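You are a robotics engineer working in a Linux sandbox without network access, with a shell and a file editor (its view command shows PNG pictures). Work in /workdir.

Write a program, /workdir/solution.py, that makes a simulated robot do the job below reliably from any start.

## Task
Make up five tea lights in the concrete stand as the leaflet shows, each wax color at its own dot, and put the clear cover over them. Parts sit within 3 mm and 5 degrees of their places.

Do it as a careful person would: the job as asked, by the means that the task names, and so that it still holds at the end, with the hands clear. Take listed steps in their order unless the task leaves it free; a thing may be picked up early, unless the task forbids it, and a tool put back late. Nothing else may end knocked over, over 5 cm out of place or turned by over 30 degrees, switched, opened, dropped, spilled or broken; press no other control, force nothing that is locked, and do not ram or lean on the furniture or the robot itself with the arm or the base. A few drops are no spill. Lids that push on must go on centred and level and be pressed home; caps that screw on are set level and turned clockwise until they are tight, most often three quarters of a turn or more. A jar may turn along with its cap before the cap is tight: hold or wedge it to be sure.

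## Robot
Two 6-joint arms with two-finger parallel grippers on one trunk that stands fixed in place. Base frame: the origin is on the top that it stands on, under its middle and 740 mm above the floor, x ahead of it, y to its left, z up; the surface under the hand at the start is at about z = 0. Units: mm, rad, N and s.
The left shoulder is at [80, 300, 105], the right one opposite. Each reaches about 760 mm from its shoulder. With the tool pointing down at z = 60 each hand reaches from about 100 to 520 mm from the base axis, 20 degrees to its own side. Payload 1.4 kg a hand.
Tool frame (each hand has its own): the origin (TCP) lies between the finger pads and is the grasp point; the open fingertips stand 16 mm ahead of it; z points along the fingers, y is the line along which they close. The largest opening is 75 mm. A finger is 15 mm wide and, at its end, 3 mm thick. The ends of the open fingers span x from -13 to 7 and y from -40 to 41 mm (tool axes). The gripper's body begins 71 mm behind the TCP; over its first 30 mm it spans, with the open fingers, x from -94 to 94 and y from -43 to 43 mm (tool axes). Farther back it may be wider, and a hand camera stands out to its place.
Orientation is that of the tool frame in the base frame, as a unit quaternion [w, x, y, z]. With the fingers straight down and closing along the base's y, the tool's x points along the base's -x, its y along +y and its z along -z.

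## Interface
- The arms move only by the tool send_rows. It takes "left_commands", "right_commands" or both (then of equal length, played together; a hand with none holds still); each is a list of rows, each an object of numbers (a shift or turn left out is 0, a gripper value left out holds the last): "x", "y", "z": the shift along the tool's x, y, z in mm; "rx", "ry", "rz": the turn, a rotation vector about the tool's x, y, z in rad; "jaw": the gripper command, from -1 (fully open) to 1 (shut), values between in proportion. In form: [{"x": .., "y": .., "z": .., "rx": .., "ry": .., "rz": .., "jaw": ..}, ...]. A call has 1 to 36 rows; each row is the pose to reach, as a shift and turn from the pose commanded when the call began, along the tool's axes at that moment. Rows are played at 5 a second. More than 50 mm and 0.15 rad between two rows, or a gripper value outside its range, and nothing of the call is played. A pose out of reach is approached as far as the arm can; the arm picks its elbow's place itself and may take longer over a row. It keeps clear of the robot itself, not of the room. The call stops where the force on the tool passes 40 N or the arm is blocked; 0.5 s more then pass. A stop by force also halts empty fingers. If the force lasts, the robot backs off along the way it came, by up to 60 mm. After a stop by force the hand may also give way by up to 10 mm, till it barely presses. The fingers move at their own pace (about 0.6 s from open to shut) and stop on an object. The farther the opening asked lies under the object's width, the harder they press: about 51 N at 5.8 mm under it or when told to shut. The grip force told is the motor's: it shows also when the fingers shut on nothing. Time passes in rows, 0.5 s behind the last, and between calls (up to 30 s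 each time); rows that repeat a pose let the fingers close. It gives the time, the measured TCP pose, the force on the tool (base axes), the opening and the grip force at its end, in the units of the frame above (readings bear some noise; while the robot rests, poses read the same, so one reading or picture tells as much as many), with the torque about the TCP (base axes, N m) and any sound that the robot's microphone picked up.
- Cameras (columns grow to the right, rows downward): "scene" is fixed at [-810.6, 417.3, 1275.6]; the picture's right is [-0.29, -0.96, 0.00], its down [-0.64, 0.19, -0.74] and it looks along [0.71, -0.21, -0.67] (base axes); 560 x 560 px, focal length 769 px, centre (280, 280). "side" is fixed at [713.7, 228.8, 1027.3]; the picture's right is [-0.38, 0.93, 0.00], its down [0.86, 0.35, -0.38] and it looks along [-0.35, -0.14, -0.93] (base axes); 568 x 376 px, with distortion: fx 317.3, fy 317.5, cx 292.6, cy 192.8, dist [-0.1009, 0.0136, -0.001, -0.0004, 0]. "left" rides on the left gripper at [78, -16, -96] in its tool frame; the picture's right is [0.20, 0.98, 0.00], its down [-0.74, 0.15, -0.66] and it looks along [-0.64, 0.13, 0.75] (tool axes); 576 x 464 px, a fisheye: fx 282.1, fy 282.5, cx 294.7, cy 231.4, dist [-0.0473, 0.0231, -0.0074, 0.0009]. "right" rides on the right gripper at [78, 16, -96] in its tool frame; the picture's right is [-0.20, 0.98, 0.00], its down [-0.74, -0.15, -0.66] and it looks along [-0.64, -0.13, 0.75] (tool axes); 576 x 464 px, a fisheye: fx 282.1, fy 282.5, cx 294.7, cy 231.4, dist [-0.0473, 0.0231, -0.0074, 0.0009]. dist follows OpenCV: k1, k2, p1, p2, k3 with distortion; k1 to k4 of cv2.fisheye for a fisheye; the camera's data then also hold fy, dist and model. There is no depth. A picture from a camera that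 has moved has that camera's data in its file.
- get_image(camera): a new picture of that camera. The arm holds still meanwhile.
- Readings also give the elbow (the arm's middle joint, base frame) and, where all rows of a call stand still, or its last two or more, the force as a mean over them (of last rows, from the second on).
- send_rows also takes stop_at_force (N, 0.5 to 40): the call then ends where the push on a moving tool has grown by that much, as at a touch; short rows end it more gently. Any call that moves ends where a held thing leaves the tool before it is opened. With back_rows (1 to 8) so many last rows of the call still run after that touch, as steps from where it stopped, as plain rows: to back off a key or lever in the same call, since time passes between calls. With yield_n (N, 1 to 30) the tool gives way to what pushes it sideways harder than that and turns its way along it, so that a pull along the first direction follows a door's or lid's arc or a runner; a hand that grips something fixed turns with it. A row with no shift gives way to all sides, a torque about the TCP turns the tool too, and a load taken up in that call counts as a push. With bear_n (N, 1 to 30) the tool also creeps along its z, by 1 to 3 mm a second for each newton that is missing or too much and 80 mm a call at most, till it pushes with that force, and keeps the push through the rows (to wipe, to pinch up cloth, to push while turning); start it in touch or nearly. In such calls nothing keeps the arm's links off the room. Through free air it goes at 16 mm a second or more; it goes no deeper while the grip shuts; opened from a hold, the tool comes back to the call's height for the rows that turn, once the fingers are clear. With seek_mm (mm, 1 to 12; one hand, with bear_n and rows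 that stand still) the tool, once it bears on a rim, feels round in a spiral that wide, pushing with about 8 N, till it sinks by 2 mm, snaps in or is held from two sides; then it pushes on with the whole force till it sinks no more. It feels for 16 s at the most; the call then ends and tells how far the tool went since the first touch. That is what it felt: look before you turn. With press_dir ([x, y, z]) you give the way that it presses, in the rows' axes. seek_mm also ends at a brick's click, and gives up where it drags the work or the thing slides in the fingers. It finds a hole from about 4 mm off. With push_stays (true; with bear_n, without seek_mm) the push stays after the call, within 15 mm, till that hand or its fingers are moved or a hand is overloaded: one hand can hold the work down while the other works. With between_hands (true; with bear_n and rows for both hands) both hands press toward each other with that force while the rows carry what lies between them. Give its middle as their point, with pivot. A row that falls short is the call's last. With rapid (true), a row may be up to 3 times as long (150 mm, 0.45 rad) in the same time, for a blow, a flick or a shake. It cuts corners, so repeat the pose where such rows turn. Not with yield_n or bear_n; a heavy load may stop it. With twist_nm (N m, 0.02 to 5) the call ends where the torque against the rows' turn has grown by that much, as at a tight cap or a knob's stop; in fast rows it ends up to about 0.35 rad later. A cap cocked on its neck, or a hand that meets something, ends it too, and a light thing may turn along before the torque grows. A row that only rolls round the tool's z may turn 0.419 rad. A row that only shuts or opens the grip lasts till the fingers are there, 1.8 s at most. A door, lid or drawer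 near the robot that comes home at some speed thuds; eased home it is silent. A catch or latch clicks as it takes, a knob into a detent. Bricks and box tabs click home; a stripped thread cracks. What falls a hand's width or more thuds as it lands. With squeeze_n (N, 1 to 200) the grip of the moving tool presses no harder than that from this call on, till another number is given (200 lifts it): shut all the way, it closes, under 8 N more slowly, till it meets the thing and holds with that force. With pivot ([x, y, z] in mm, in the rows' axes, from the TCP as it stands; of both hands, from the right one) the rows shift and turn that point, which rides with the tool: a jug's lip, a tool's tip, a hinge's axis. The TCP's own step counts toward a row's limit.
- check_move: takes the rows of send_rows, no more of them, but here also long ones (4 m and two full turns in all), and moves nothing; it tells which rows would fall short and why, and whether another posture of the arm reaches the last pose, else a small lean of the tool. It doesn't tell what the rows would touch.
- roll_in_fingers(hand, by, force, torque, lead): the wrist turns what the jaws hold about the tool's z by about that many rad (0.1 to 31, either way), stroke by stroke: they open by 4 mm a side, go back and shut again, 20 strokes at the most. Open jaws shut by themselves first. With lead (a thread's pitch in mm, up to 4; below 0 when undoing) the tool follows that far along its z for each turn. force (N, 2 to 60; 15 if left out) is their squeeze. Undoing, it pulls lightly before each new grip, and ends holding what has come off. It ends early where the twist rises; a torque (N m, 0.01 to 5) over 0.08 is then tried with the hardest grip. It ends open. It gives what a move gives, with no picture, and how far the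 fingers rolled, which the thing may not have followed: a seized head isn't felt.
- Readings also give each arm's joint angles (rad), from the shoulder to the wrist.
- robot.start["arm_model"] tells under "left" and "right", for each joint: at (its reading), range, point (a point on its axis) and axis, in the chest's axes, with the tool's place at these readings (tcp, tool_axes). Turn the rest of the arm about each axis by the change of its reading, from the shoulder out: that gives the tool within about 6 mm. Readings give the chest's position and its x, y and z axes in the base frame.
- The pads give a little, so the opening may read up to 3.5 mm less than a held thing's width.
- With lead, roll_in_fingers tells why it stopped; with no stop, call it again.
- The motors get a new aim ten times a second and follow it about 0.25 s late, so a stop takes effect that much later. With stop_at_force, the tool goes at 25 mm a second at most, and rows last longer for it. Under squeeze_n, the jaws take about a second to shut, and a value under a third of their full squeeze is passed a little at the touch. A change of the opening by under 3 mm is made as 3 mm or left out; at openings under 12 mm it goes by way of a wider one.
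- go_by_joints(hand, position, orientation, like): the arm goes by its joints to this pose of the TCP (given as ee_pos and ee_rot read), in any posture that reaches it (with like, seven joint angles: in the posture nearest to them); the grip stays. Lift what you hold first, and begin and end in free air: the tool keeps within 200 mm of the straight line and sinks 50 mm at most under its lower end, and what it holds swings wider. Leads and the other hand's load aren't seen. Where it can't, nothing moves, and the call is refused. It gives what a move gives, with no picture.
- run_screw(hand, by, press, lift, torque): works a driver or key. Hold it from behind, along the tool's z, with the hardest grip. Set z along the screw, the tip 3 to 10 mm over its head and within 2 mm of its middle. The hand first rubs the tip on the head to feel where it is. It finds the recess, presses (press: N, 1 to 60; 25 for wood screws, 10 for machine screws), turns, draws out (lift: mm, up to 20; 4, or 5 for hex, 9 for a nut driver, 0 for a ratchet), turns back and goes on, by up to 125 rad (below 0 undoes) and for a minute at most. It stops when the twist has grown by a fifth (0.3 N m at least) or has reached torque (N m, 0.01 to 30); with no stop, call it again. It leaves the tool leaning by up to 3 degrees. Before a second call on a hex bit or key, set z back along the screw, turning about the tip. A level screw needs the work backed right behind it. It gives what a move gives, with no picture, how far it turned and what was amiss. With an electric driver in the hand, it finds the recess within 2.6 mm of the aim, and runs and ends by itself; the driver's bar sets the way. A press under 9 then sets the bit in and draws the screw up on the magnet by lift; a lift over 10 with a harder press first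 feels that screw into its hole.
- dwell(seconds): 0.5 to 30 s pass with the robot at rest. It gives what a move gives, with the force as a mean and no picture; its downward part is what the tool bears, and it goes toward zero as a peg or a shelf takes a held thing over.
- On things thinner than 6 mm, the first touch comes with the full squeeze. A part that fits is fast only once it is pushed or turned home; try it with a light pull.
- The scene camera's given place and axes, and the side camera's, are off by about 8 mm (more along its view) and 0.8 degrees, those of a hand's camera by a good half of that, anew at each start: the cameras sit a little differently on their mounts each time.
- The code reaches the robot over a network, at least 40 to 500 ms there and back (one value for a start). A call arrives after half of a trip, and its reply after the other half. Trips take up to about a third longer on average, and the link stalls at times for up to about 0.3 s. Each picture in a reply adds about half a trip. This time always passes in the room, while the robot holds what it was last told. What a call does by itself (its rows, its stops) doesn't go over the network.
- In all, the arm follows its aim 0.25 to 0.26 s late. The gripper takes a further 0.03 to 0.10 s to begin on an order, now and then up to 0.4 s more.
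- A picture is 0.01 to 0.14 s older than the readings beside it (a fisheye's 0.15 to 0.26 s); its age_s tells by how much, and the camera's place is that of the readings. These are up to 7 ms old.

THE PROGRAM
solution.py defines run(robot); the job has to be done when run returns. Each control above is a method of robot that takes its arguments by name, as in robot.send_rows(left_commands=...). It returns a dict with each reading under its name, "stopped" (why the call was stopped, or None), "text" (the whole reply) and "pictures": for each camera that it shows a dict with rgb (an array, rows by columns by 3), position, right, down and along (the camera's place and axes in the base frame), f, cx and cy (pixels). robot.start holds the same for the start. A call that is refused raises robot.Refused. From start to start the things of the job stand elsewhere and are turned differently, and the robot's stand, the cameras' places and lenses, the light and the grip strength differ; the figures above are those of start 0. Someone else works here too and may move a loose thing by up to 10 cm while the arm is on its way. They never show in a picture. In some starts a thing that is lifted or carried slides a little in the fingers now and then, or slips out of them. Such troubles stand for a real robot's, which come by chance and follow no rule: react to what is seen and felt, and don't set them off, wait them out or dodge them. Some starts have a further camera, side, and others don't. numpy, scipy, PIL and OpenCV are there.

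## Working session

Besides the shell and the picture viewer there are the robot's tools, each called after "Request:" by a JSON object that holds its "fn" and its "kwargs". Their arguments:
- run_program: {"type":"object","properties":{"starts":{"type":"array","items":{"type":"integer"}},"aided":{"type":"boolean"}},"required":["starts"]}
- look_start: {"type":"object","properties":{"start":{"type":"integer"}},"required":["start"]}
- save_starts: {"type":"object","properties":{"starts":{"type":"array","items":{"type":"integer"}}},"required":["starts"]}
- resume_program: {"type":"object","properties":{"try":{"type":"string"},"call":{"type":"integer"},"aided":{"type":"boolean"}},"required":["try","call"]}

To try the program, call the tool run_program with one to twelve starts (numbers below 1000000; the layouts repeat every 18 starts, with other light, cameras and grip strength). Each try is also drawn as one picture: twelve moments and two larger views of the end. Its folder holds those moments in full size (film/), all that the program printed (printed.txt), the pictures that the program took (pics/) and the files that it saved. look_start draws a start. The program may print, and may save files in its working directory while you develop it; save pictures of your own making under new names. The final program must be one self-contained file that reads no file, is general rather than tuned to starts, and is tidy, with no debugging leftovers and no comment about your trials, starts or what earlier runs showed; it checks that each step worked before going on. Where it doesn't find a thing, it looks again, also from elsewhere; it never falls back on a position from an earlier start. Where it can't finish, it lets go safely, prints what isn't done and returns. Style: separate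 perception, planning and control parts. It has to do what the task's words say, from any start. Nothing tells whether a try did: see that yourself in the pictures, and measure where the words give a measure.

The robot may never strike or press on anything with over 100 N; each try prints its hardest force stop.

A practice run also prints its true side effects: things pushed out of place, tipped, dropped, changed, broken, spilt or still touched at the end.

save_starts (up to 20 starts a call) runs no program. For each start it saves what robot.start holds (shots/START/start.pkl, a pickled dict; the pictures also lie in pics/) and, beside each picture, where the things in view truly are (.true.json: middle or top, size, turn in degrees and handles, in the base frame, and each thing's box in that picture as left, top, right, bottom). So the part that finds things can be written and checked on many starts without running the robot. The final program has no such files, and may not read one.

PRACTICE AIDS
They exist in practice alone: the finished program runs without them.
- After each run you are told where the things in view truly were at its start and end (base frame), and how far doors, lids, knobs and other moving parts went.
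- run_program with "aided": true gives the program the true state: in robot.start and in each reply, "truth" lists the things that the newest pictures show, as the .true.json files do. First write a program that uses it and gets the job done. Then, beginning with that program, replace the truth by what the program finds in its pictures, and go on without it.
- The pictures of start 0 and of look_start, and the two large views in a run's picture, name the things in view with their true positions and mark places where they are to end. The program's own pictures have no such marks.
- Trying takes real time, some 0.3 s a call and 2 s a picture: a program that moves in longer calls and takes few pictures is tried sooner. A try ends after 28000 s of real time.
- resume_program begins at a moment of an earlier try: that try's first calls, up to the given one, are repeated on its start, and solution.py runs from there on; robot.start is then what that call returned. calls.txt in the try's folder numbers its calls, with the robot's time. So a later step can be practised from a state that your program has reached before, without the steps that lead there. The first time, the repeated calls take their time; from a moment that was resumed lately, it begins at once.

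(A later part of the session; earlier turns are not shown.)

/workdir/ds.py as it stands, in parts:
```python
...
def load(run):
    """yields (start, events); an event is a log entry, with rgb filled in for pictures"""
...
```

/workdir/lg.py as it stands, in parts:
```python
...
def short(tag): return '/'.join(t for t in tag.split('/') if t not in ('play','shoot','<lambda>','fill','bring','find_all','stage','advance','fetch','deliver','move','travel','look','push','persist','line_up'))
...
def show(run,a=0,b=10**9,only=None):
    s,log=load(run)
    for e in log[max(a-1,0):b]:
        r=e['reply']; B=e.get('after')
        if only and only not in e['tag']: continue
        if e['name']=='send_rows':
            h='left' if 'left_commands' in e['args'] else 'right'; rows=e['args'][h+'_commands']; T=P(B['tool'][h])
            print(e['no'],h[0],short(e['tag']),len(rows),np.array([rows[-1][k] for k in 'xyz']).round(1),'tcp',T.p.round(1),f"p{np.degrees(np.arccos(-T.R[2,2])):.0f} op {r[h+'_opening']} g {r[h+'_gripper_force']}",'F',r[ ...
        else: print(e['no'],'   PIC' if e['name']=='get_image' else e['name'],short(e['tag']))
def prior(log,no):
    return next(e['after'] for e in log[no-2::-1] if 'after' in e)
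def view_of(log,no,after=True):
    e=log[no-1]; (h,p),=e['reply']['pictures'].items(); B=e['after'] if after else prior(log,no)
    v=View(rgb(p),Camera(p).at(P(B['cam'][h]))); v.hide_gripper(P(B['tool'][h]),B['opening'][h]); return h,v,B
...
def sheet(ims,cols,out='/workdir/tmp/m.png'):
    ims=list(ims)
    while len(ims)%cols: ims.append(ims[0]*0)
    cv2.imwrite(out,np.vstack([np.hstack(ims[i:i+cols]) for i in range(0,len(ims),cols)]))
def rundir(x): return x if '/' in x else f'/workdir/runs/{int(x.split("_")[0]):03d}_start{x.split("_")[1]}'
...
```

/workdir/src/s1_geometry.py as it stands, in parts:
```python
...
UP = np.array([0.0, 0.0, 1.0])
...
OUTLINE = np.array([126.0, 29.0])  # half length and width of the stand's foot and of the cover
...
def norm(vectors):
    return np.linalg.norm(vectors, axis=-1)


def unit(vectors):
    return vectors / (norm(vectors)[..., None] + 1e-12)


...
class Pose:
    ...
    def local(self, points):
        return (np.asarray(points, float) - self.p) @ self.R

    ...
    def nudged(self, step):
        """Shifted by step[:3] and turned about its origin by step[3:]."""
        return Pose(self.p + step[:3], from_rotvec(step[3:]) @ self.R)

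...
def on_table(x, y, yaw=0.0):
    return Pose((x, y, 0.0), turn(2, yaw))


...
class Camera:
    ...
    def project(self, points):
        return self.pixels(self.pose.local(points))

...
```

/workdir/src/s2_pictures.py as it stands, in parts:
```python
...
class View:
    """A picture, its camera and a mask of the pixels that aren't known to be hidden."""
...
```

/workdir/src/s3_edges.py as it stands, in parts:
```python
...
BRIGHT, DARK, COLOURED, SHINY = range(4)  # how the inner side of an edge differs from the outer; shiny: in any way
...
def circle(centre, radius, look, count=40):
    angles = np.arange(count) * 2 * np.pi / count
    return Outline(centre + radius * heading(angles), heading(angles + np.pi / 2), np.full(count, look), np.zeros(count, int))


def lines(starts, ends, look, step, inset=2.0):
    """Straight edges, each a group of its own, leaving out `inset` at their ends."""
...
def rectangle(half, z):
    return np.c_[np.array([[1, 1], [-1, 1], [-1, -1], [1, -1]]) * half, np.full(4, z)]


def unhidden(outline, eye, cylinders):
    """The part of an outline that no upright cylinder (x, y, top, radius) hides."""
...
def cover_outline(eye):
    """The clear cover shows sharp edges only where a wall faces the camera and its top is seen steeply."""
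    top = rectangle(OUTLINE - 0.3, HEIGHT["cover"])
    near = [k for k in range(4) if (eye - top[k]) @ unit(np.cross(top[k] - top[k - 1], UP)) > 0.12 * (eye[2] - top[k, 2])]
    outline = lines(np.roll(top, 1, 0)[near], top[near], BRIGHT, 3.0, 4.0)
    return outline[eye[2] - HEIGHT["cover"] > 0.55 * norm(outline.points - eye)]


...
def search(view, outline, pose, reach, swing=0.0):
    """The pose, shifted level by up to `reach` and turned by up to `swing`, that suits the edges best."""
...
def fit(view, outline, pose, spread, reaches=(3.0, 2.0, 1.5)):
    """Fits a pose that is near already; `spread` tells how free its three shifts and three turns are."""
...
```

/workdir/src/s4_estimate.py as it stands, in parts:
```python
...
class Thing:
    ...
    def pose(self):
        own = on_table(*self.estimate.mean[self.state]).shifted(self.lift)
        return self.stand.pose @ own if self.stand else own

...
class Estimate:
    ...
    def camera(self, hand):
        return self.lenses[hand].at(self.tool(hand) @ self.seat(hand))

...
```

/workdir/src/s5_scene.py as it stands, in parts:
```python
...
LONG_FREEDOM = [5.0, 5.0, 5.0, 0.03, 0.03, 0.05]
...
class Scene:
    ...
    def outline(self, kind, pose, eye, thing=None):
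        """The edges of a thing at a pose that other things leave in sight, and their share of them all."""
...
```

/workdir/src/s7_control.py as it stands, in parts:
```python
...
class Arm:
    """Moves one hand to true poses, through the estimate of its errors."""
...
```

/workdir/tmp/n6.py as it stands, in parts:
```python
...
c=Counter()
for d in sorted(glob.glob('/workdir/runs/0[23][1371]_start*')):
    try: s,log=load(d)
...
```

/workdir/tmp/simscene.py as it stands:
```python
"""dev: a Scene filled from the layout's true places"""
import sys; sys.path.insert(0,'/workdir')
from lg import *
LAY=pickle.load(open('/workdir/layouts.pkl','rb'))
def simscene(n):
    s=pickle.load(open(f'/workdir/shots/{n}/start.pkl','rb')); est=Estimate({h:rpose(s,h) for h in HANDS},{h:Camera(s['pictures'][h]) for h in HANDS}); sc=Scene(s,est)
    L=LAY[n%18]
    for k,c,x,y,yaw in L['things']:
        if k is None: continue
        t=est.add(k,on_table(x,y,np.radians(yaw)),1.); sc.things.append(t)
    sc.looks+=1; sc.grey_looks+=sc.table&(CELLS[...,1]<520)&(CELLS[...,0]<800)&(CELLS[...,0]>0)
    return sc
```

View /workdir/tmp/m.png

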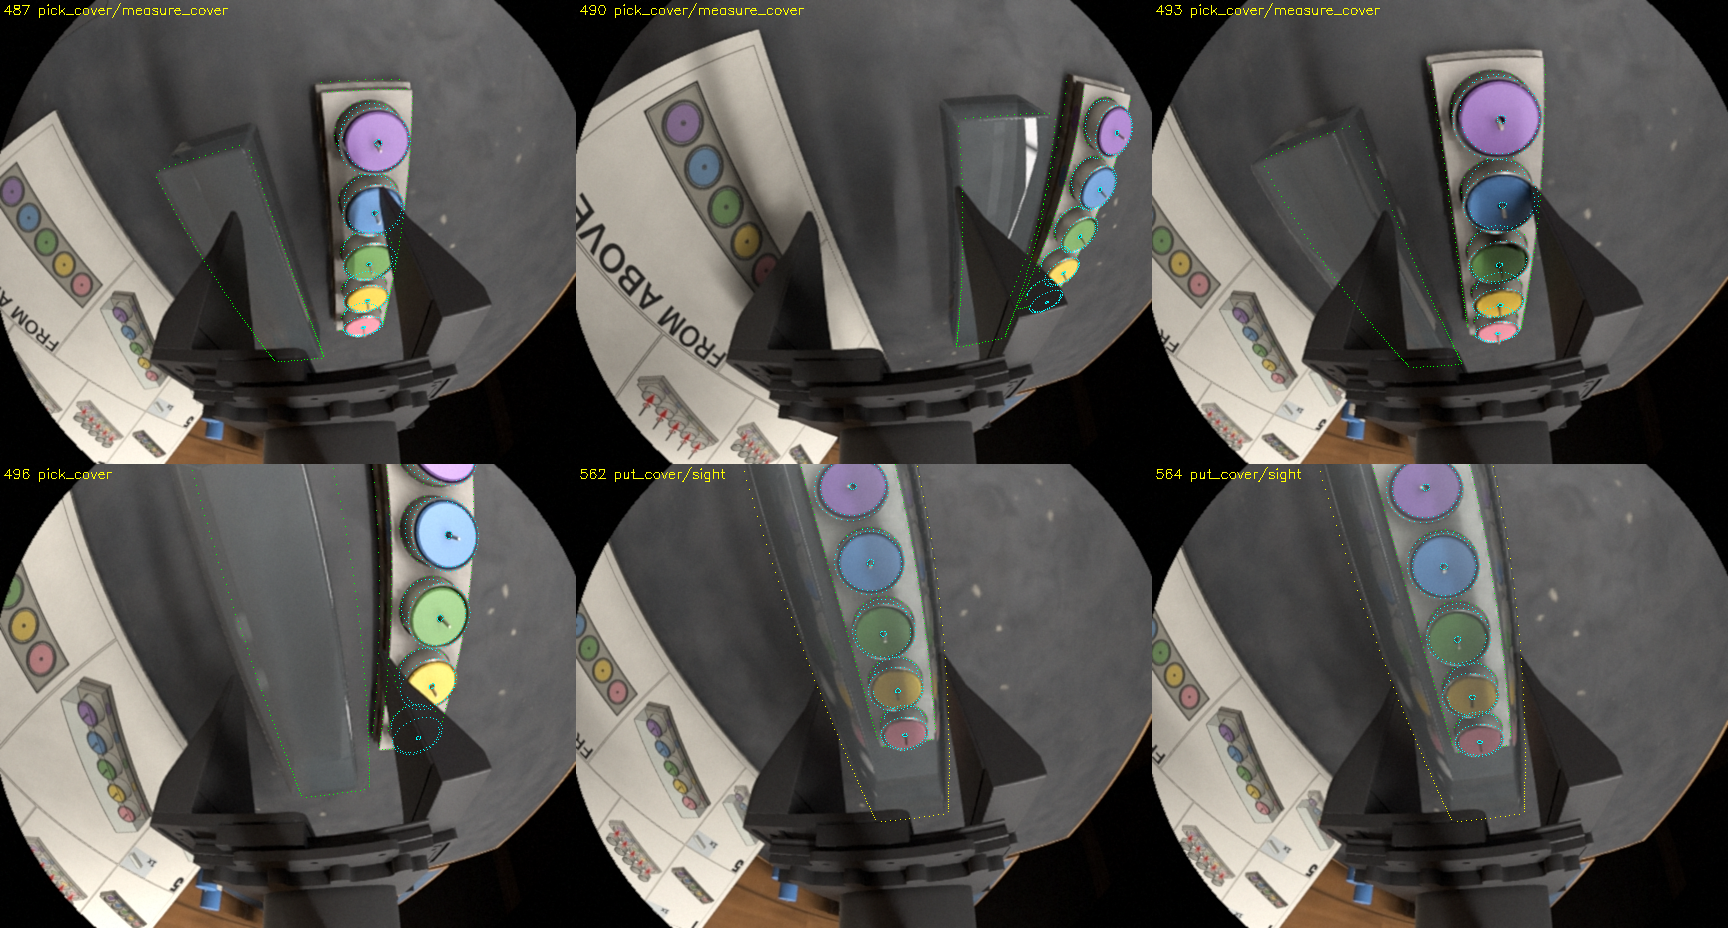

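```bash
cd /workdir/tmp && cat > n8.py <<'E'
from simscene import *
s,log=load(rundir(sys.argv[1])); last=None
print([t for t in LAY[int(sys.argv[1].split('_')[1])%18]['things'] if t[0] in('cover','stand')])
for e in log[:int(sys.argv[2])]:
    B=e.get('after')
    if not B: continue
    c=[t for t in B['things'] if t[0]=='cover']; st=[t for t in B['things'] if t[0]=='stand']
    if c and st:
        v=np.r_[c[0][2][:2]-st[0][2][:2],np.degrees(c[0][2][2]-st[0][2][2]),c[0][4]*5]
        if last is None or norm(v-last)>1.5: print(e['no'],short(e['tag'])[-30:],v[:3].round(1),'hits',round(c[0][3],1),'miss',c[0][4]); last=v
E
python3 n8.py 31_145 600; grep -n "def cover_outline" -A22 ../src/s3_edges.py; grep -n "def cover_place" -A40 ../src/s3_find.py
```

```text
[('stand', 'concrete', 311.0, -53.0, 180.0)]
46 find/survey [ 20.  -84.4   5. ] hits 1.0 miss 0
399 find/survey [ 20.4 -84.4   5.1] hits 36.4 miss 1
412 put_in/sight [ 20.3 -84.3   5.1] hits 37.1 miss 0
493 pick_cover/measure_cover [ 21.1 -77.    5.2] hits 49.3 miss 0
506 pick_cover/measure_cover [ 21.  -76.7   5.4] hits 49.3 miss 1
509 pick_cover/measure_cover [ 21.2 -76.5   5.3] hits 49.3 miss 2
522 find/survey [ 26.5 -95.9   1.2] hits 0.8 miss 0
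534 pick_cover/measure_cover [ 26.4 -95.9   1.2] hits 0.8 miss 2
547 find/survey [ -5.7 -95.7   1.2] hits 1.0 miss 0
550 pick_cover/measure_cover [ -7.1 -94.2   1.3] hits 1.7 miss 0
553 pick_cover/measure_cover [ -7.  -96.3   1.7] hits 2.3 miss 0
599 pick_cover/measure_cover [ -7.7 -93.5   1.7] hits 2.9 miss 0
107:def cover_outline(eye):
108-    """The clear cover shows sharp edges only where a wall faces the camera and its top is seen steeply."""
109-    top = rectangle(OUTLINE - 0.3, HEIGHT["cover"])
110-    near = [k for k in range(4) if (eye - top[k]) @ unit(np.cross(top[k] - top[k - 1], UP)) > 0.12 * (eye[2] - top[k, 2])]
111-    outline = lines(np.roll(top, 1, 0)[near], top[near], BRIGHT, 3.0, 4.0)
112-    return outline[eye[2] - HEIGHT["cover"] > 0.55 * norm(outline.points - eye)]
113-
114-
115-def finger_outline(opening):
116-    one, other = ((FINGER + [0.0, opening / 2, 0.0]) * [1, side, 1] for side in (-1, 1))
117-    one[0], other[0] = (0.7 * finger[0] + 0.3 * finger[1] for finger in (one, other))
118-    return lines(one[:-1], one[1:], DARK, 3.5, 0.9) + lines(other[1:], other[:-1], DARK, 3.5, 0.9)
119-
120-
121-@dataclass
122-class Fit:
123-    """A fitted pose, the edges that bear it out, and the shares of the outline seen and borne out."""
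124-    pose: Pose
125-    outline: Outline
126-    pixels: np.ndarray
127-    normals: np.ndarray
128-    seen: float
129-    support: float
129:def cover_place(views, centre, half):
130-    """The likeliest pose of the cover, by the blue-green tint that it gives the table in several views.
131-
132-    A place on its footprint has the tint behind it both at the height of its foot and at that of its top.
133-    """
134-    total = weight = 0.0
135-    for view in views:
136-        smooth, tints = cv2.GaussianBlur(view.raw.astype(np.float32), (0, 0), 1.5), []
137-        for height in (3.0, HEIGHT["cover"] - 3.0):
138-            points, pixels, shown = overhead(view, height, 3.0, centre, half)
139-            colours = view.colours(pixels, smooth) + 4.0
140-            tint, light = np.log(colours[..., 1:].mean(-1) / colours[..., 0]), colours.mean(-1) / view.table_colour.mean()
141-            shown &= (light > 0.5) & (light < 1.8) & (np.ptp(colours, axis=-1) < 0.25 * colours.max(-1))
142-            tints.append(np.where(shown, np.clip((tint - np.median(tint[shown] if shown.any() else 0.0)) / 0.04, -0.5, 1.0), np.inf))
143-        least = np.minimum(*tints)
144-        sure = np.where(np.isfinite(np.maximum(*tints)) | (least < 0.3), 1.0, 0.3 * np.isfinite(least))
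145-        nearness = sure * (200.0 / norm(points - view.camera.pose.p)) ** 2
146-        total, weight = total + nearness * np.minimum(least, 1.0), weight + nearness
147-    return best_slab(points, total / (weight + 0.1), 3.0) if views else (None, 0.0)
```

```bash
cd /workdir && cat src/s3_edges.py | sed -n 1,215p
```

```text
from s2_pictures import *  # dev
# ======================================================================================
# Perception, part 2: outlines of the parts, and their fit to the edges in a picture
# ======================================================================================

BRIGHT, DARK, COLOURED, SHINY = range(4)  # how the inner side of an edge differs from the outer; shiny: in any way


@dataclass
class Outline:
    """Points on edges, in a thing's own frame. Seen from the camera, the inner side is on their left."""
    points: np.ndarray
    tangents: np.ndarray
    look: np.ndarray
    group: np.ndarray

    def __add__(self, other):
        return Outline(np.vstack([self.points, other.points]), np.vstack([self.tangents, other.tangents]),
                       np.r_[self.look, other.look], np.r_[self.group, other.group + self.group.max(initial=0) + 1])

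    def __getitem__(self, chosen):
        return Outline(self.points[chosen], self.tangents[chosen], self.look[chosen], self.group[chosen])

    def __len__(self):
        return len(self.points)


def circle(centre, radius, look, count=40):
    angles = np.arange(count) * 2 * np.pi / count
    return Outline(centre + radius * heading(angles), heading(angles + np.pi / 2), np.full(count, look), np.zeros(count, int))


def lines(starts, ends, look, step, inset=2.0):
    """Straight edges, each a group of its own, leaving out `inset` at their ends."""
    outline = circle(UP, 0.0, look, 0)
    for start, end in zip(np.asarray(starts, float), np.asarray(ends, float)):
        length = norm(end - start)
        if length > 2 * inset:
            count = int((length - 2 * inset) / step) + 1
            points = start + np.outer(inset + (np.arange(count) + 0.5) * (length - 2 * inset) / count, unit(end - start))
            outline += Outline(points, np.tile(unit(end - start), (count, 1)), np.full(count, look), np.zeros(count, int))
    return outline


def rectangle(half, z):
    return np.c_[np.array([[1, 1], [-1, 1], [-1, -1], [1, -1]]) * half, np.full(4, z)]


def unhidden(outline, eye, cylinders):
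    """The part of an outline that no upright cylinder (x, y, top, radius) hides."""
    seen = np.ones(len(outline), bool)
    start = outline.points
    for *centre, top, radius in cylinders:
        way = ((eye - start) * (top - start[:, 2:]) / (eye[2] - start[:, 2:]))[:, :2]
        share = np.clip(((centre - start[:, :2]) * way).sum(1) / ((way**2).sum(1) + 1e-9), 0.0, 1.0)
        seen &= (start[:, 2] >= top) | (norm(start[:, :2] + share[:, None] * way - centre) > radius)
    return outline[seen]


def seen_through(outline, eye, centre, radius):
    """The part of an outline that shows through a level round opening above it."""
    crossings = outline.points + (eye - outline.points) * (centre[2] - outline.points[:, 2:]) / (eye[2] - outline.points[:, 2:])
    return outline[norm(crossings - centre) < radius]


def part_outline(kind, eye, seated=False):
    """The telling edges of a cup, wick or wax blank, where their rounded rims show them."""
    if kind == "cup":
        return circle(21.5 * UP, 20.5, SHINY)
    if kind == "wick":
        disc = unhidden(circle(0.6 * UP, 7.1, SHINY if seated else BRIGHT, 24), eye, [(0.0, 0.0, HEIGHT[kind], 2.0)])
        if not seated:
            return disc
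        side = unit(np.cross(UP, eye))
        whole = disc + lines([3.0 * UP + side, 30.0 * UP - side], [30.0 * UP + side, 3.0 * UP - side], SHINY, 1.5, 0.0)
        in_cup = whole.points[:, 2] < 20.0
        return seen_through(whole[in_cup], eye, 20.0 * UP, RADIUS["cup"] - 2.0) + whole[~in_cup]
    upper, lower = circle(18.8 * UP, 17.95, COLOURED), circle(UP, 17.7, COLOURED)
    facing = unit(lower.points[:, :2]) @ eye[:2] - RADIUS[kind]
    if seated:
        return upper[facing < 0.0]
    return upper[facing < 0.0] + lower[facing > 0.0] + circle(19.35 * UP, 2.0, DARK, 12)


def stand_outline(eye, filled):
    """The stand's edges, and those of its pockets, of which some may be `filled`."""
    block, ledge, foot = rectangle(BLOCK, HEIGHT["stand"]), rectangle(OUTLINE - 0.3, LEDGE - 0.3), rectangle(OUTLINE, 0.3)
    outline = circle(UP, 0.0, BRIGHT, 0)
    for k in range(4):
        outward = unit(np.cross(block[k] - block[k - 1], UP))
        lean = (eye - block[k]) @ outward / (eye[2] - block[k, 2])
        step = 3.0 if k % 2 == 0 else 4.5
        if lean < 0.05:
            rim = block if lean < -0.3 else ledge
            outline += lines([rim[k - 1]], [rim[k]], BRIGHT, step)
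        elif lean > 0.2:
            outline += lines([block[k - 1]], [block[k]], BRIGHT, step) + lines([foot[k - 1]], [foot[k]], SHINY, 2 * step)
    for along, level in zip(POCKETS, filled):
        outline += circle([along, 0.0, HEIGHT["stand"] - 1.0], POCKET_RADIUS, DARK, 24)
        if not level:
            dot = circle([along, 0.0, FLOOR], DOT_RADIUS, COLOURED, 20)
            outline += seen_through(dot, eye, np.array([along, 0.0, HEIGHT["stand"]]), POCKET_RADIUS - 2.5)
    cups = [(along, 0.0, FLOOR + HEIGHT["cup"], RADIUS["cup"] + 0.7) for along, level in zip(POCKETS, filled) if level]
    return unhidden(outline, eye, cups)


def cover_outline(eye):
    """The clear cover shows sharp edges only where a wall faces the camera and its top is seen steeply."""
    top = rectangle(OUTLINE - 0.3, HEIGHT["cover"])
    near = [k for k in range(4) if (eye - top[k]) @ unit(np.cross(top[k] - top[k - 1], UP)) > 0.12 * (eye[2] - top[k, 2])]
    outline = lines(np.roll(top, 1, 0)[near], top[near], BRIGHT, 3.0, 4.0)
    return outline[eye[2] - HEIGHT["cover"] > 0.55 * norm(outline.points - eye)]


def finger_outline(opening):
    one, other = ((FINGER + [0.0, opening / 2, 0.0]) * [1, side, 1] for side in (-1, 1))
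    one[0], other[0] = (0.7 * finger[0] + 0.3 * finger[1] for finger in (one, other))
    return lines(one[:-1], one[1:], DARK, 3.5, 0.9) + lines(other[1:], other[:-1], DARK, 3.5, 0.9)


@dataclass
class Fit:
    """A fitted pose, the edges that bear it out, and the shares of the outline seen and borne out."""
    pose: Pose
    outline: Outline
    pixels: np.ndarray
    normals: np.ndarray
    seen: float
    support: float
    weakest: float = 0.0  # the support of the group of edges that has the least


def projected(view, outline, pose):
    """An outline's pixels, its outward normals there and how the pixels move as the pose is nudged."""
    points = pose(outline.points)
    pixels = view.camera.project(points)
    shifts = np.stack([view.camera.project(points + 0.01 * axis) - pixels for axis in np.eye(3)], -1) / 0.01
    along = (shifts @ (outline.tangents @ pose.R.T)[..., None])[..., 0]
    turns = np.cross((points - pose.p)[:, None], shifts)
    return pixels, unit(along[:, ::-1] * [-1.0, 1.0]), np.concatenate([shifts, turns], -1)


def edge_strength(look, brightening, colouring):
    """How well the rise of brightness and of colourfulness, outward across an edge, suits its look."""
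    shiny = np.maximum(np.maximum(-brightening, 0.7 * brightening), -colouring)
    return np.select([look == BRIGHT, look == DARK, look == COLOURED], [-brightening, brightening, -colouring], shiny)


def search(view, outline, pose, reach, swing=0.0):
    """The pose, shifted level by up to `reach` and turned by up to `swing`, that suits the edges best."""
    outline = outline[::len(outline) // 160 + 1]
    pixels, normals, moves = projected(view, outline, pose)
    steps = [np.linspace(-limit, limit, 2 * min(int(limit * np.median(norm(moves[..., k])) / 1.6 + 0.9), most) + 1)
             for k, limit, most in ((0, reach, 25), (1, reach, 25), (5, swing, 8))]
    steps = grid(*steps).reshape(-1, 3)
    shifted = pixels + np.einsum("npk,sk->snp", moves[..., [0, 1, 5]], steps)

    def strengths(outward):
        slopes = view.colours(shifted + outward * normals, view.slopes)
        return edge_strength(outline.look, (slopes[..., :2] * normals).sum(-1), (slopes[..., 2:] * normals).sum(-1))

    scores = strengths(0.0).mean(1) - 0.06 * (steps[:, :2] ** 2).sum(1) / reach**2
    if (outline.look == SHINY).all():
        scores -= 0.7 * strengths(4.0).mean(1)
    x, y, yaw = steps[scores.argmax()]
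    return pose.nudged(np.array([x, y, 0.0, 0.0, 0.0, yaw]))


def edge_offsets(view, outline, pixels, normals, reach):
    """How far along each normal the strongest fitting edge (of shiny things, the outermost) lies, and which are distinct."""
    offsets = np.arange(-reach - 2.0, reach + 2.01, 0.5)
    along = np.linspace(-0.8, 0.8, 3)[:, None, None, None] * normals[:, None, ::-1] * [-1.0, 1.0]
    layers = view.colours(pixels[:, None] + offsets[:, None] * normals[:, None] + along, view.layers).mean(0)
    rise = gaussian_filter1d(layers, 1.5, axis=1, order=1)[:, 3:-3] * 2.0
    strength = edge_strength(outline.look[:, None], rise[..., 0], rise[..., 1])
    least = 0.8 + 0.02 * layers[..., 0].mean(1)
    inner = strength[:, 1:-1]
    crests = (inner >= np.maximum(strength[:, :-2], strength[:, 2:])) & (inner > np.maximum(least, 0.3 * inner.max(1))[:, None])
    outermost = (crests * np.arange(inner.shape[1])).argmax(1)
    rows, peak = np.arange(len(pixels)), np.where(outline.look == SHINY, outermost, inner.argmax(1)) + 1
    before, at, after = (strength[rows, peak + k] for k in (-1, 0, 1))
    distinct = (at >= np.maximum(before, after)) & (at > least)
    between = np.clip(0.25 * (before - after) / (before - 2 * at + after - 1e-6), -0.5, 0.5)
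    return offsets[peak + 3] + between, distinct


def fit(view, outline, pose, spread, reaches=(3.0, 2.0, 1.5)):
    """Fits a pose that is near already; `spread` tells how free its three shifts and three turns are."""
    whole = max(len(outline), 1)
    outline = outline[view.shows(pose(outline.points))]
    if len(outline) < 6:
        return Fit(pose, outline[:0], np.zeros((0, 2)), np.zeros((0, 2)), 0.0, 0.0)
    step = np.zeros(6)
    for reach in reaches:
        pixels, normals, moves = projected(view, outline, pose.nudged(step))
        offsets, distinct = edge_offsets(view, outline, pixels, normals, reach)
        slopes = np.einsum("np,npk->nk", normals, moves)
        change = np.zeros(6)
        for scale in (reach / 2, reach / 3, 0.5):
            weights = distinct / (1 + ((offsets - slopes @ change) / scale) ** 2) / 0.7**2
            change = np.linalg.solve(slopes.T @ (slopes * weights[:, None]) + np.diag(1 / np.square(spread)),
                                     slopes.T @ (weights * offsets) - step / np.square(spread))
        step = step + change
    good = distinct & (np.abs(offsets - slopes @ change) < 1.0)
    groups = [good[outline.group == group] for group in np.unique(outline.group)]
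    return Fit(pose.nudged(step), outline[good], (pixels + offsets[:, None] * normals)[good], normals[good],
               len(outline) / whole, good.mean(), min((group.mean() for group in groups if len(group) > 7), default=0.0))


def fit_fingers(view, tool, opening):
    """Fits the hand's own fingers, which show how its camera sits on it."""
    outline = finger_outline(opening)
    fits = [fit(view, outline, search(view, outline, tool.shifted(rise * UP), 14.0), [5.0] * 3 + [0.007] * 3)
            for rise in np.arange(-16.0, 16.1, 2.0)]
    return max(fits, key=lambda found: found.support)
```

```bash
cd /workdir && python3 lg.py 31_145 520 556 | grep PIC | tr -s ' ' | tr '\n' ';'; cd tmp; cat > cv.py <<'E'
from lg import *
s,log=load(rundir(sys.argv[1])); ims=[]
for n in map(int,sys.argv[2:]):
    h,v,B=view_of(log,n); im=v.raw[...,::-1].astype(np.float32); m=np.median(im[60:300,100:480].reshape(-1,3),0)
    im=np.clip((im/m-1)*260+110,0,255).astype(np.uint8).copy()
    for k,c,x,hi,mi in B['things']:
        if k=='cover':
            T=on_table(*x)
            for z,col in((42,(0,255,0)),(0,(0,0,255))):
                o=lines(np.roll(rectangle(OUTLINE,z),1,0),rectangle(OUTLINE,z),0,9.)
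                for q in v.camera.project(T(o.points)): cv2.circle(im,tuple(np.round(q).astype(int)),0,col,-1)
    cv2.putText(im,str(n),(3,14),0,.45,(0,255,255)); ims.append(im[:400])
sheet(ims,3)
E
python3 cv.py 31_145 487 490 493 550 553 599
```

```text
520 PIC find/survey;522 PIC find/survey;525 PIC pick_cover/measure_cover;528 PIC pick_cover/measure_cover;531 PIC pick_cover/measure_cover;534 PIC pick_cover/measure_cover;540 PIC find/survey;542 PIC find/survey;545 PIC find/survey;547 PIC find/survey;550 PIC pick_cover/measure_cover;553 PIC pick_cover/measure_cover;556 PIC pick_cover;
```

View /workdir/tmp/m.png

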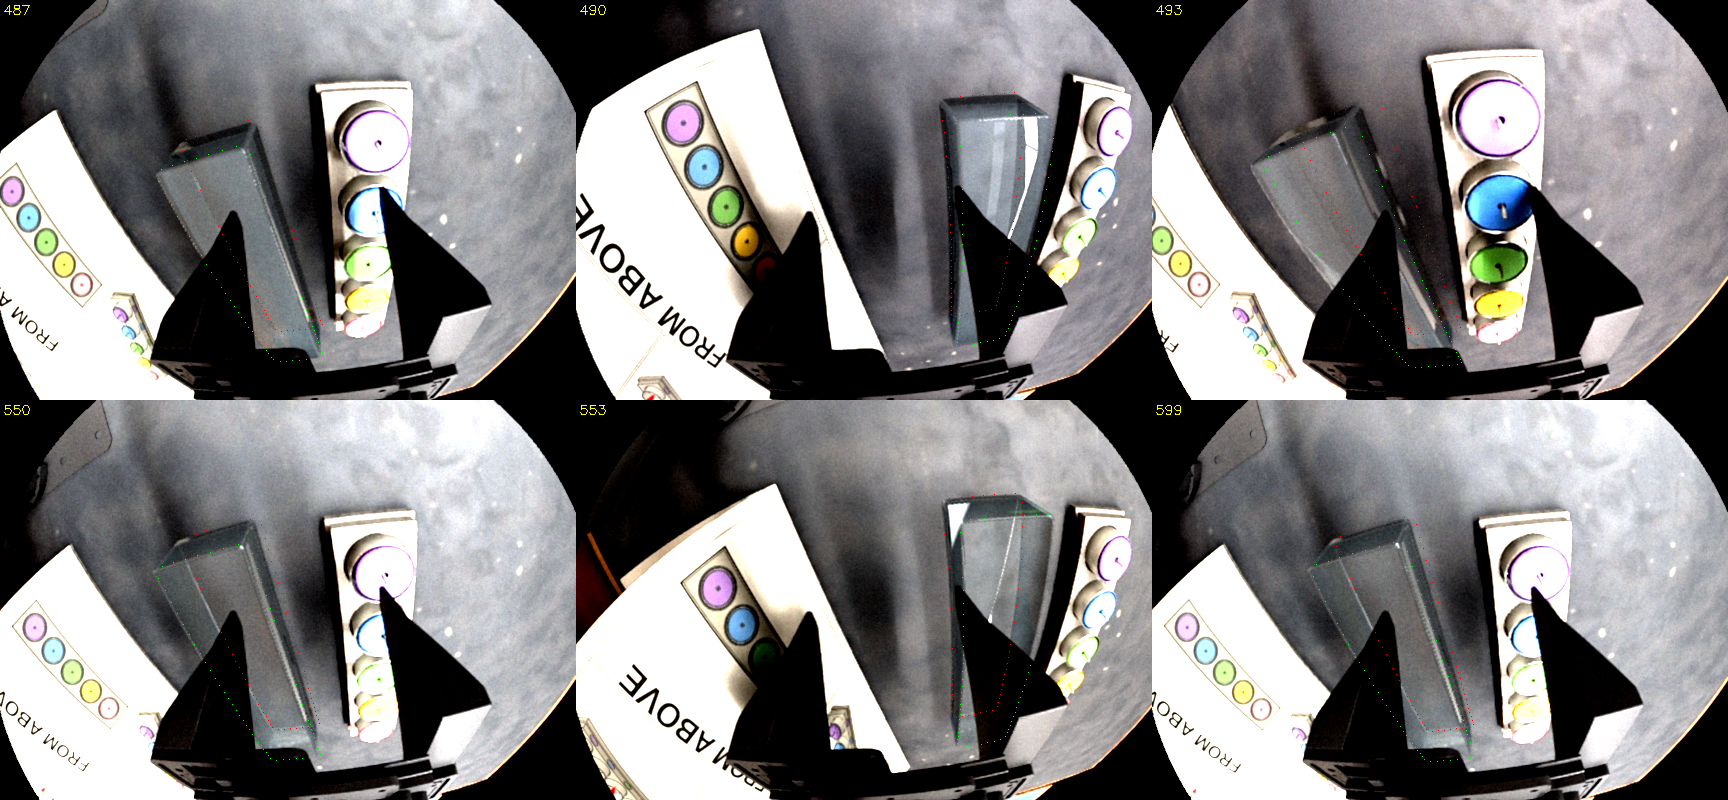

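```bash
cd /workdir/tmp; python3 cv.py 31_145 503 506 509 525 528 531
```

```text
(no output)
```

View /workdir/tmp/m.png

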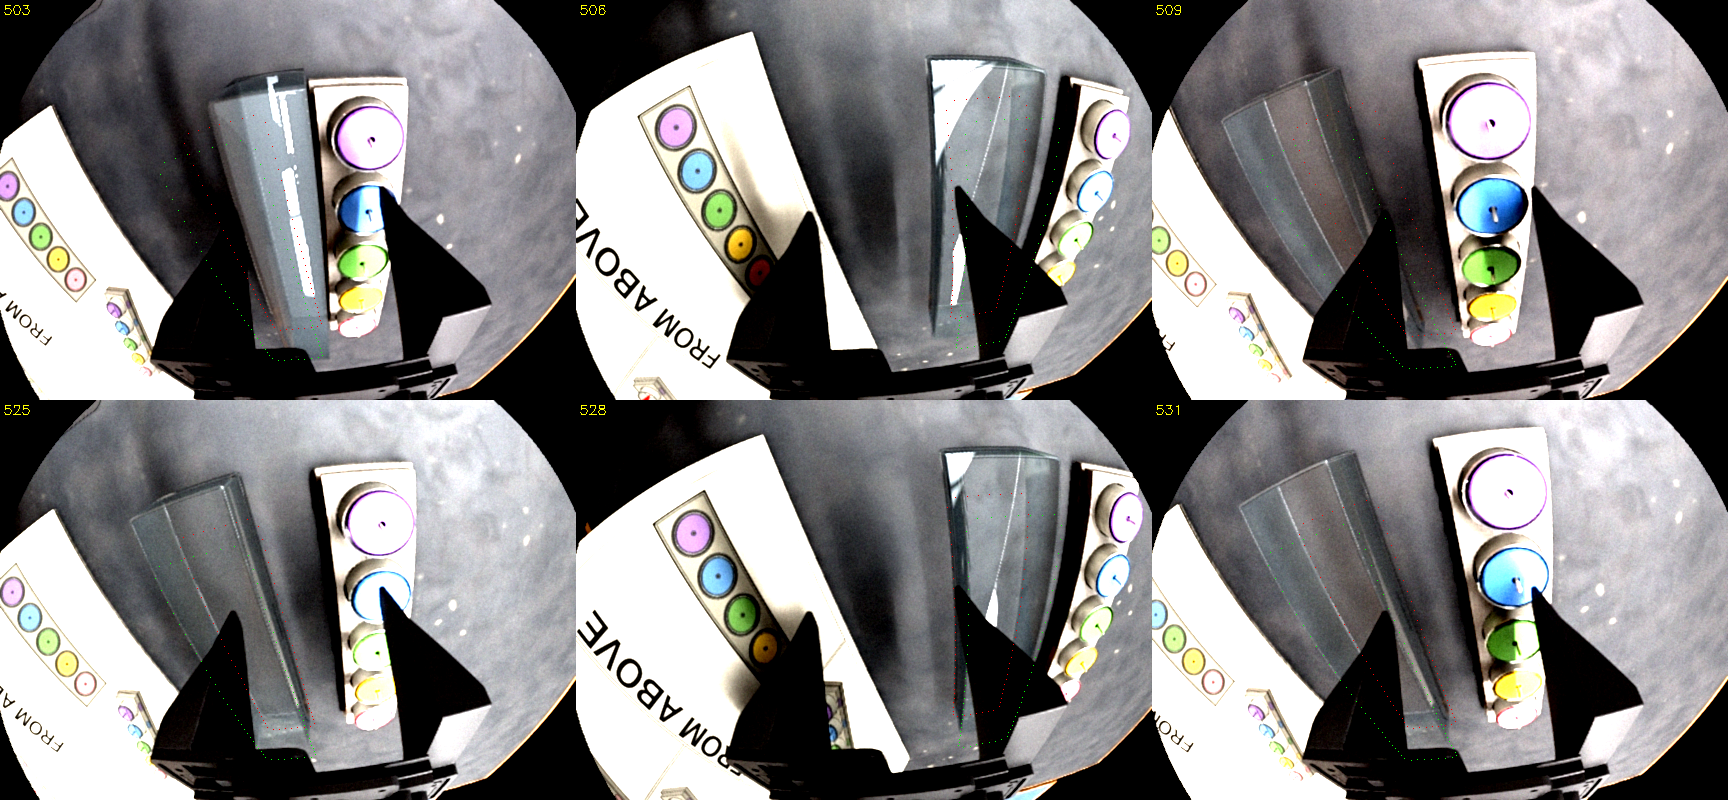

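```bash
cd /workdir
cd tmp; cat src 2>/dev/null; sed -n 1,95p ../src/s2_pictures.py; cat > cd0.py <<'E'
"""dataset of cover views: (run,no,kind of view,true pose in the believed frame)"""
from lg import *
import glob
out=[]
for d in sorted(glob.glob('/workdir/runs/0[23][1371]_start*')):
    try: s,log=load(d)
    except Exception: continue
    g=[e['no'] for e in log if 'pick_cover/grasp' in e['tag']]
    if not g: continue
    m=[e['no'] for e in log if e['name']=='get_image' and 'pick_cover' in e['tag'] and e['no']<g[0]]
    tries=[n for n in m if 'measure' not in log[n-1]['tag']]
    c=[t for t in prior(log,g[0])['things'] if t[0]=='cover'][0]
    if d.endswith('031_start145'): m=[487,490,493,496]; c=[t for t in prior(log,493)['things'] if t[0]=='cover'][0]
    else:
        last=tries[-1]; m=[n for n in m if n>last-14]
    for n in m: out.append((d,n,'measure' in log[n-1]['tag'],c[2]))
    print(d[-12:].replace('_start','_'),len(m),end='; ')
pickle.dump(out,open('cd0.pkl','wb'))
E
python3 cd0.py
```

```text
from s1_geometry import *  # dev
# ======================================================================================
# Perception, part 1: pictures
# ======================================================================================

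FISHEYE_RADIUS = 301.0


def polyline(corners, step, closed=False):
    """Points about `step` apart along a line through the corners."""
    corners = np.asarray(corners, float)
    ends = np.roll(corners, -1, 0) if closed else corners[1:]
    return np.vstack([np.linspace(a, b, int(norm(b - a) / step) + 2)[:-1] for a, b in zip(corners, ends)])


def grid(*axes):
    return np.stack(np.meshgrid(*axes, indexing="ij"), -1)


class View:
    """A picture, its camera and a mask of the pixels that aren't known to be hidden."""

    def __init__(self, picture, camera):
        self.raw = picture["rgb"]
        self.camera = camera
        self.clear = np.zeros(self.raw.shape[:2], np.uint8)
        self.clear[2:-2, 2:-2] = 1
        if camera.fisheye:
            rows, columns = np.indices(self.clear.shape)
            self.clear[np.hypot(columns - camera.centre[0], rows - camera.centre[1]) > FISHEYE_RADIUS] = 0

    def through(self, pose):
        """The same view, with the camera's pose given in another frame."""
        view = object.__new__(View)
        view.__dict__.update(self.__dict__, layers=self.layers, camera=self.camera.at(pose))
        return view

    def hide_polygon(self, points, margin):
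        corners = np.clip(self.camera.project(points), -3000, 3000).round().astype(np.int32)
        cv2.fillPoly(self.clear, [corners], 0)
        cv2.polylines(self.clear, [corners], True, 0, 2 * margin)

    def hide_hull(self, points, margin):
        points = points[self.camera.pose.local(points)[:, 2] > 0.0]
        if len(points) > 2:
            hull = cv2.convexHull(self.camera.project(points).astype(np.float32), returnPoints=False)
            self.hide_polygon(points[hull.ravel()], margin)

    def hide_mast(self):
        self.hide_spheres(*mast_spheres(foot=False))
        rim = 51.0 * heading(np.linspace(0.0, 2 * np.pi, 24))
        self.hide_hull(np.vstack([rim, rim + 50.0 * UP]), 1)

    def hide_spheres(self, centres, radii):
        local = self.camera.pose.local(centres)
        for place, pixel, radius in zip(local, self.camera.pixels(local), radii):
            if place[2] > 20.0 and norm(place) > 1.5 * radius:
                size = 1.1 * self.camera.focal[0] * radius / (norm(place) if self.camera.fisheye else place[2])
                cv2.circle(self.clear, (int(pixel[0]), int(pixel[1])), int(size), 0, -1)

    def hide_leaflet(self, pose, margin):
        foot, top, _ = LEAFLET + [0.0, -margin, 0.0]
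        side = np.array([LEAFLET_WIDTH / 2 + margin, 0.0, 0.0])
        points = pose(polyline([foot - side, foot + side, top + side, top - side], 15.0, True))
        local = self.camera.pose.local(points)
        if (local[:, 2] > -0.2 * norm(local)).sum() > 2:
            self.hide_polygon(points[local[:, 2] > -0.2 * norm(local)], 2)

    def hide_gripper(self, tool, opening, margin=3):
        """Masks the fingers and body of the hand that carries the camera."""
        for side in (-1, 1):
            finger = (FINGER + [0.0, opening / 2, 0.0]) * [1, side, 1]
            foot = [[0.0, side * (opening / 2 + 27.0), -75.0], [0.0, side * (opening / 2 - 2.0), -75.0]]
            self.hide_polygon(tool(polyline(np.vstack([finger, foot]), 15.0, True)), margin)
        body = [[-90, -52, -54], [-90, 52, -54], [8, 70, -58], [20, 90, -110], [30, 0, -190], [20, -90, -110], [8, -70, -58]]
        self.hide_polygon(tool(polyline(body, 15.0, True)), margin)

    def colours(self, pixels, image=None):
        pixels = np.asarray(pixels, np.float32)
        image = self.rgb if image is None else image
        flat = pixels.reshape(-1, 2)
        width = 1024
        padded = np.zeros(((len(flat) // width + 1) * width, 2), np.float32)
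        padded[:len(flat)] = flat
        padded = padded.reshape(-1, width, 2)
        found = cv2.remap(image, padded, None, cv2.INTER_LINEAR).reshape((-1,) + image.shape[2:])
        return found[:len(flat)].reshape(pixels.shape[:-1] + image.shape[2:])

    def shows(self, points):
        """Which points lie ahead of the camera and in clear parts of the picture."""
        local = self.camera.pose.local(points)
        return (self.colours(self.camera.pixels(local), self.clear) > 0) & (local[..., 2] > 1.0)

    def shed(self):
        """Frees the memory of the derived images."""
021_103 4; 021_104 3; 021_105 3; 021_106 3; /021_90 3; /021_91 4; /021_94 4; /021_96 3; /021_97 4; 023_108 3; 023_109 4; 023_110 3; 023_111 3; 023_112 4; 023_113 3; 023_114 2; 023_116 3; 023_119 3; 023_120 4; 023_125 3; 027_126 4; 027_127 3; 027_128 3; 027_129 3; 027_130 4; 027_131 3; 027_132 3; 027_133 3; 027_134 3; 027_137 4; 027_143 3; 031_135 3; 031_136 4; 031_139 3; 031_140 3; 031_141 3; 031_142 3; 031_144 3; 031_145 4; 031_146 3; 031_147 4; 031_157 4; 
```

```bash
cd /workdir/tmp; sed -n 95,125p ../src/s2_pictures.py; cat > cd1.py <<'E'
"""rectified strips across the cover's near edges: rows = views"""
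from lg import *
D=pickle.load(open('cd0.pkl','rb')); logs={}; V=[]
for d,n,m,x in D:
    if d not in logs: logs={d:load(d)[1]}
    h,v,B=view_of(logs[d],n); st=[t for t in B['things'] if t[0]=='stand'][0][2]
    V.append((d[-12:].replace('_start','_').strip('/'),n,m,x,st,v.raw,v.clear,v.camera))
pickle.dump(V,open('cd1.pkl','wb'))
ims=[]
for name,n,m,x,st,raw,clear,cam in [v for v in V if v[2]][1::4][:24]:
    T=on_table(*x); e=T.local(cam.pose.p); c=cam.project(T(np.array([np.sign(e[0])*95,0,21.])))
    im=raw[...,::-1].astype(np.float32); med=np.median(im[60:300,100:480].reshape(-1,3),0); im=np.clip((im/med-1)*220+115,0,255).astype(np.uint8)
    im=cv2.getRectSubPix(im,(200,200),tuple(map(float,c))); cv2.putText(im,f'{name} {n}',(3,12),0,.4,(0,255,255)); ims.append(im)
sheet(ims,8)
E
python3 cd1.py
```

```text
        """Frees the memory of the derived images."""
        for name in ("rgb", "balanced", "layers", "slopes"):
            self.__dict__.pop(name, None)

    @cached_property
    def rgb(self):
        return self.raw.astype(np.float32)

    @cached_property
    def well_clear(self):
        return cv2.erode(self.clear, np.ones((35, 35), np.uint8))

    @cached_property
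    def table_colour(self):
        points = grid(np.arange(0.0, 750.0, 12.0), np.arange(-350.0, 560.0, 12.0), [0.0]).reshape(-1, 3)
        colours = self.colours(self.camera.project(points[self.shows(points)]))
        grey = colours[(np.ptp(colours, axis=1) < 0.25 * colours.max(1)) & (colours.min(1) > 25.0)]
        return np.median(grey, 0) if len(grey) > 20 else np.full(3, 70.0)

    @cached_property
    def balanced(self):
        """The picture with the grey table made neutral."""
        return self.rgb * (self.table_colour.mean() / self.table_colour).astype(np.float32)

    @cached_property
    def layers(self):
        """Brightness and colourfulness."""
        return np.dstack([self.balanced.mean(2), np.ptp(self.balanced, axis=2)])

    @cached_property
    def slopes(self):
```

View /workdir/tmp/m.png

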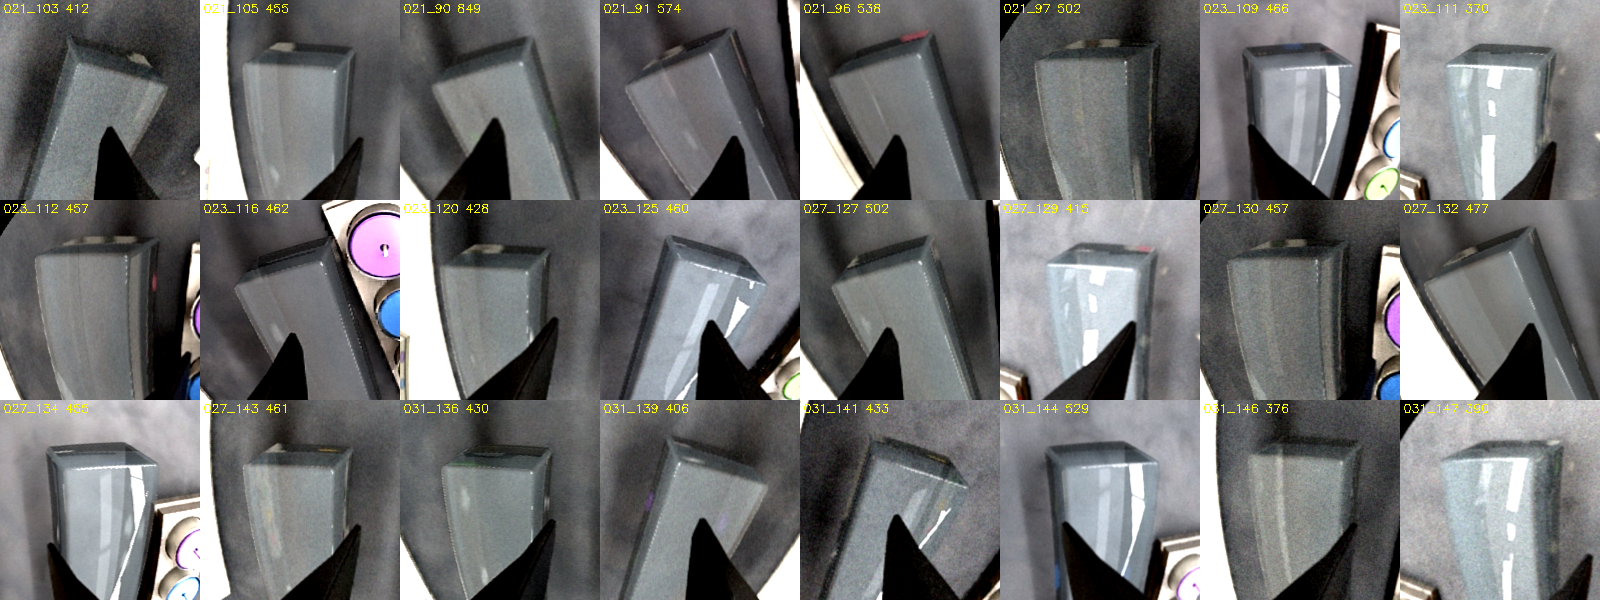

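```bash
cd /workdir/tmp; sed -n 125,135p ../src/s2_pictures.py; cat > cd2.py <<'E'
from lg import *
V=pickle.load(open('cd1.pkl','rb')); rng=np.random.default_rng(0)
def whole(eye):
    top=rectangle(OUTLINE-.3,42.); o=lines(np.roll(top,1,0),top,BRIGHT,3.,4.)
    return o[eye[2]-42>0.55*norm(o.points-eye)]
def feet(eye):
    top=rectangle(OUTLINE-.3,.5)
    near=[k for k in range(4) if (eye-top[k])@unit(np.cross(top[k]-top[k-1],UP))>0.12*(eye[2]-42)]
    o=lines(np.roll(top,1,0)[near],top[near],DARK,6.,4.)
    return o[eye[2]-42>0.55*norm(o.points-eye)]
def hid(o,pose,eye,st):
    S=on_table(*st); return unhidden(o,pose.local(eye),[(*pose.local(S([a,0,32.])),27.) for a in np.linspace(-100,100,9)])
res={}
for name,n,m,x,st,raw,clear,cam in V:
    if not m: continue
    v=View({'rgb':raw},cam); v.clear=clear; T=on_table(*x); eye=cam.pose.p
    for t in range(6):
        T0=T.nudged(np.r_[rng.uniform(-8,8,2),0,0,0,rng.uniform(-.03,.03)]) if t else T; reach=12. if t else 9.5
        for key,f in (('A',cover_outline),('B',whole),('C',lambda e:whole(e)+feet(e))):
            o=hid(f(T0.local(eye)),T0,eye,st); p=search(v,o,T0,reach,reach/250)
            F=fit(v,hid(cover_outline(p.local(eye)),p,eye,st),p,LONG_FREEDOM,(4.,3.,2.,1.5))
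            ok=F.support>.6 and len(F.outline)>25 and F.weakest>.4
            pts=F.outline.points; d=0
            if len(pts):
                dd=((cam.project(F.pose(pts))-cam.project(T(pts)))*F.normals).sum(1)*norm(T(pts)-eye)/282; d=np.percentile(np.abs(dd),90)
            res.setdefault(key,[]).append((ok,d,t,name,n,F.support,F.weakest))
for k,r in res.items():
    ok=np.array([a[0] for a in r]); d=np.array([a[1] for a in r])
    print(k,len(r),'good',(ok&(d<3)).sum(),'false',(ok&(d>=3)).sum(),'rej',(~ok).sum(),'rej-right',(~ok&(d<3)).sum(),Counter((a[3],a[4]) for a in r if a[0] and a[1]>=3).most_common(8))
print('rej B',[(a[3],a[4],round(a[5],2),round(a[6],2),round(a[1],1)) for a in res['B'] if not a[0] and a[2]==0])
E
python3 cd2.py
```

```text
    def slopes(self):
        """Gradients of the layers, flattened so that faint edges count nearly like strong ones."""
        rows, columns = np.gradient(cv2.GaussianBlur(self.layers, (0, 0), 1.1), axis=(0, 1))
        faint = 0.4 + 0.015 * cv2.GaussianBlur(self.layers[..., 0], (0, 0), 3.0)[..., None]
        size = (np.hypot(rows, columns) + faint) / np.maximum(self.clear[..., None], 1e-6)
        return np.dstack([columns / size, rows / size])[..., [0, 2, 1, 3]].astype(np.float32)


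def find_leaflet(views, robot_points, guess=None):
    """Pose of the leaning leaflet, an obstacle: where its face best covers the paper in the views."""
    foot, top, _ = LEAFLET
A 582 good 407 false 128 rej 47 rej-right 36 [(('021_104', 475), 6), (('021_106', 377), 6), (('021_94', 487), 6), (('021_96', 538), 6), (('021_96', 541), 6), (('023_112', 457), 6), (('027_130', 454), 6), (('027_133', 429), 6)]
B 582 good 400 false 126 rej 56 rej-right 32 [(('021_104', 475), 6), (('021_96', 538), 6), (('021_96', 541), 6), (('027_130', 454), 6), (('027_130', 457), 6), (('027_133', 426), 6), (('027_133', 429), 6), (('027_134', 452), 6)]
C 582 good 417 false 113 rej 52 rej-right 35 [(('021_104', 475), 6), (('021_96', 538), 6), (('021_96', 541), 6), (('027_130', 454), 6), (('027_130', 457), 6), (('027_133', 426), 6), (('027_133', 429), 6), (('027_137', 534), 6)]
rej B [('021_106', 374, np.float64(0.81), np.float64(0.71), np.float64(6.5)), ('021_91', 571, np.float64(0.74), np.float64(0.65), np.float64(4.0)), ('023_109', 466, np.float64(0.68), np.float64(0.65), np.float64(2.2)), ('023_111', 370, np.float64(0.76), np.float64(0.69), np.float64(4.0)), ('023_116', 465, np.float64(0.78), np.float64(0.67), np.float64(0.2)), ('023_120', 434, np.float64(0.59), np.float64(0.4), np.float64(2.5)), ('027_126', 482, np.float64(0.83), np.float64(0.82), np.float64(2.7)), ('031_142', 428, np.float64(0.49), np.float64(0.39), np.float64(3.1))]
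```

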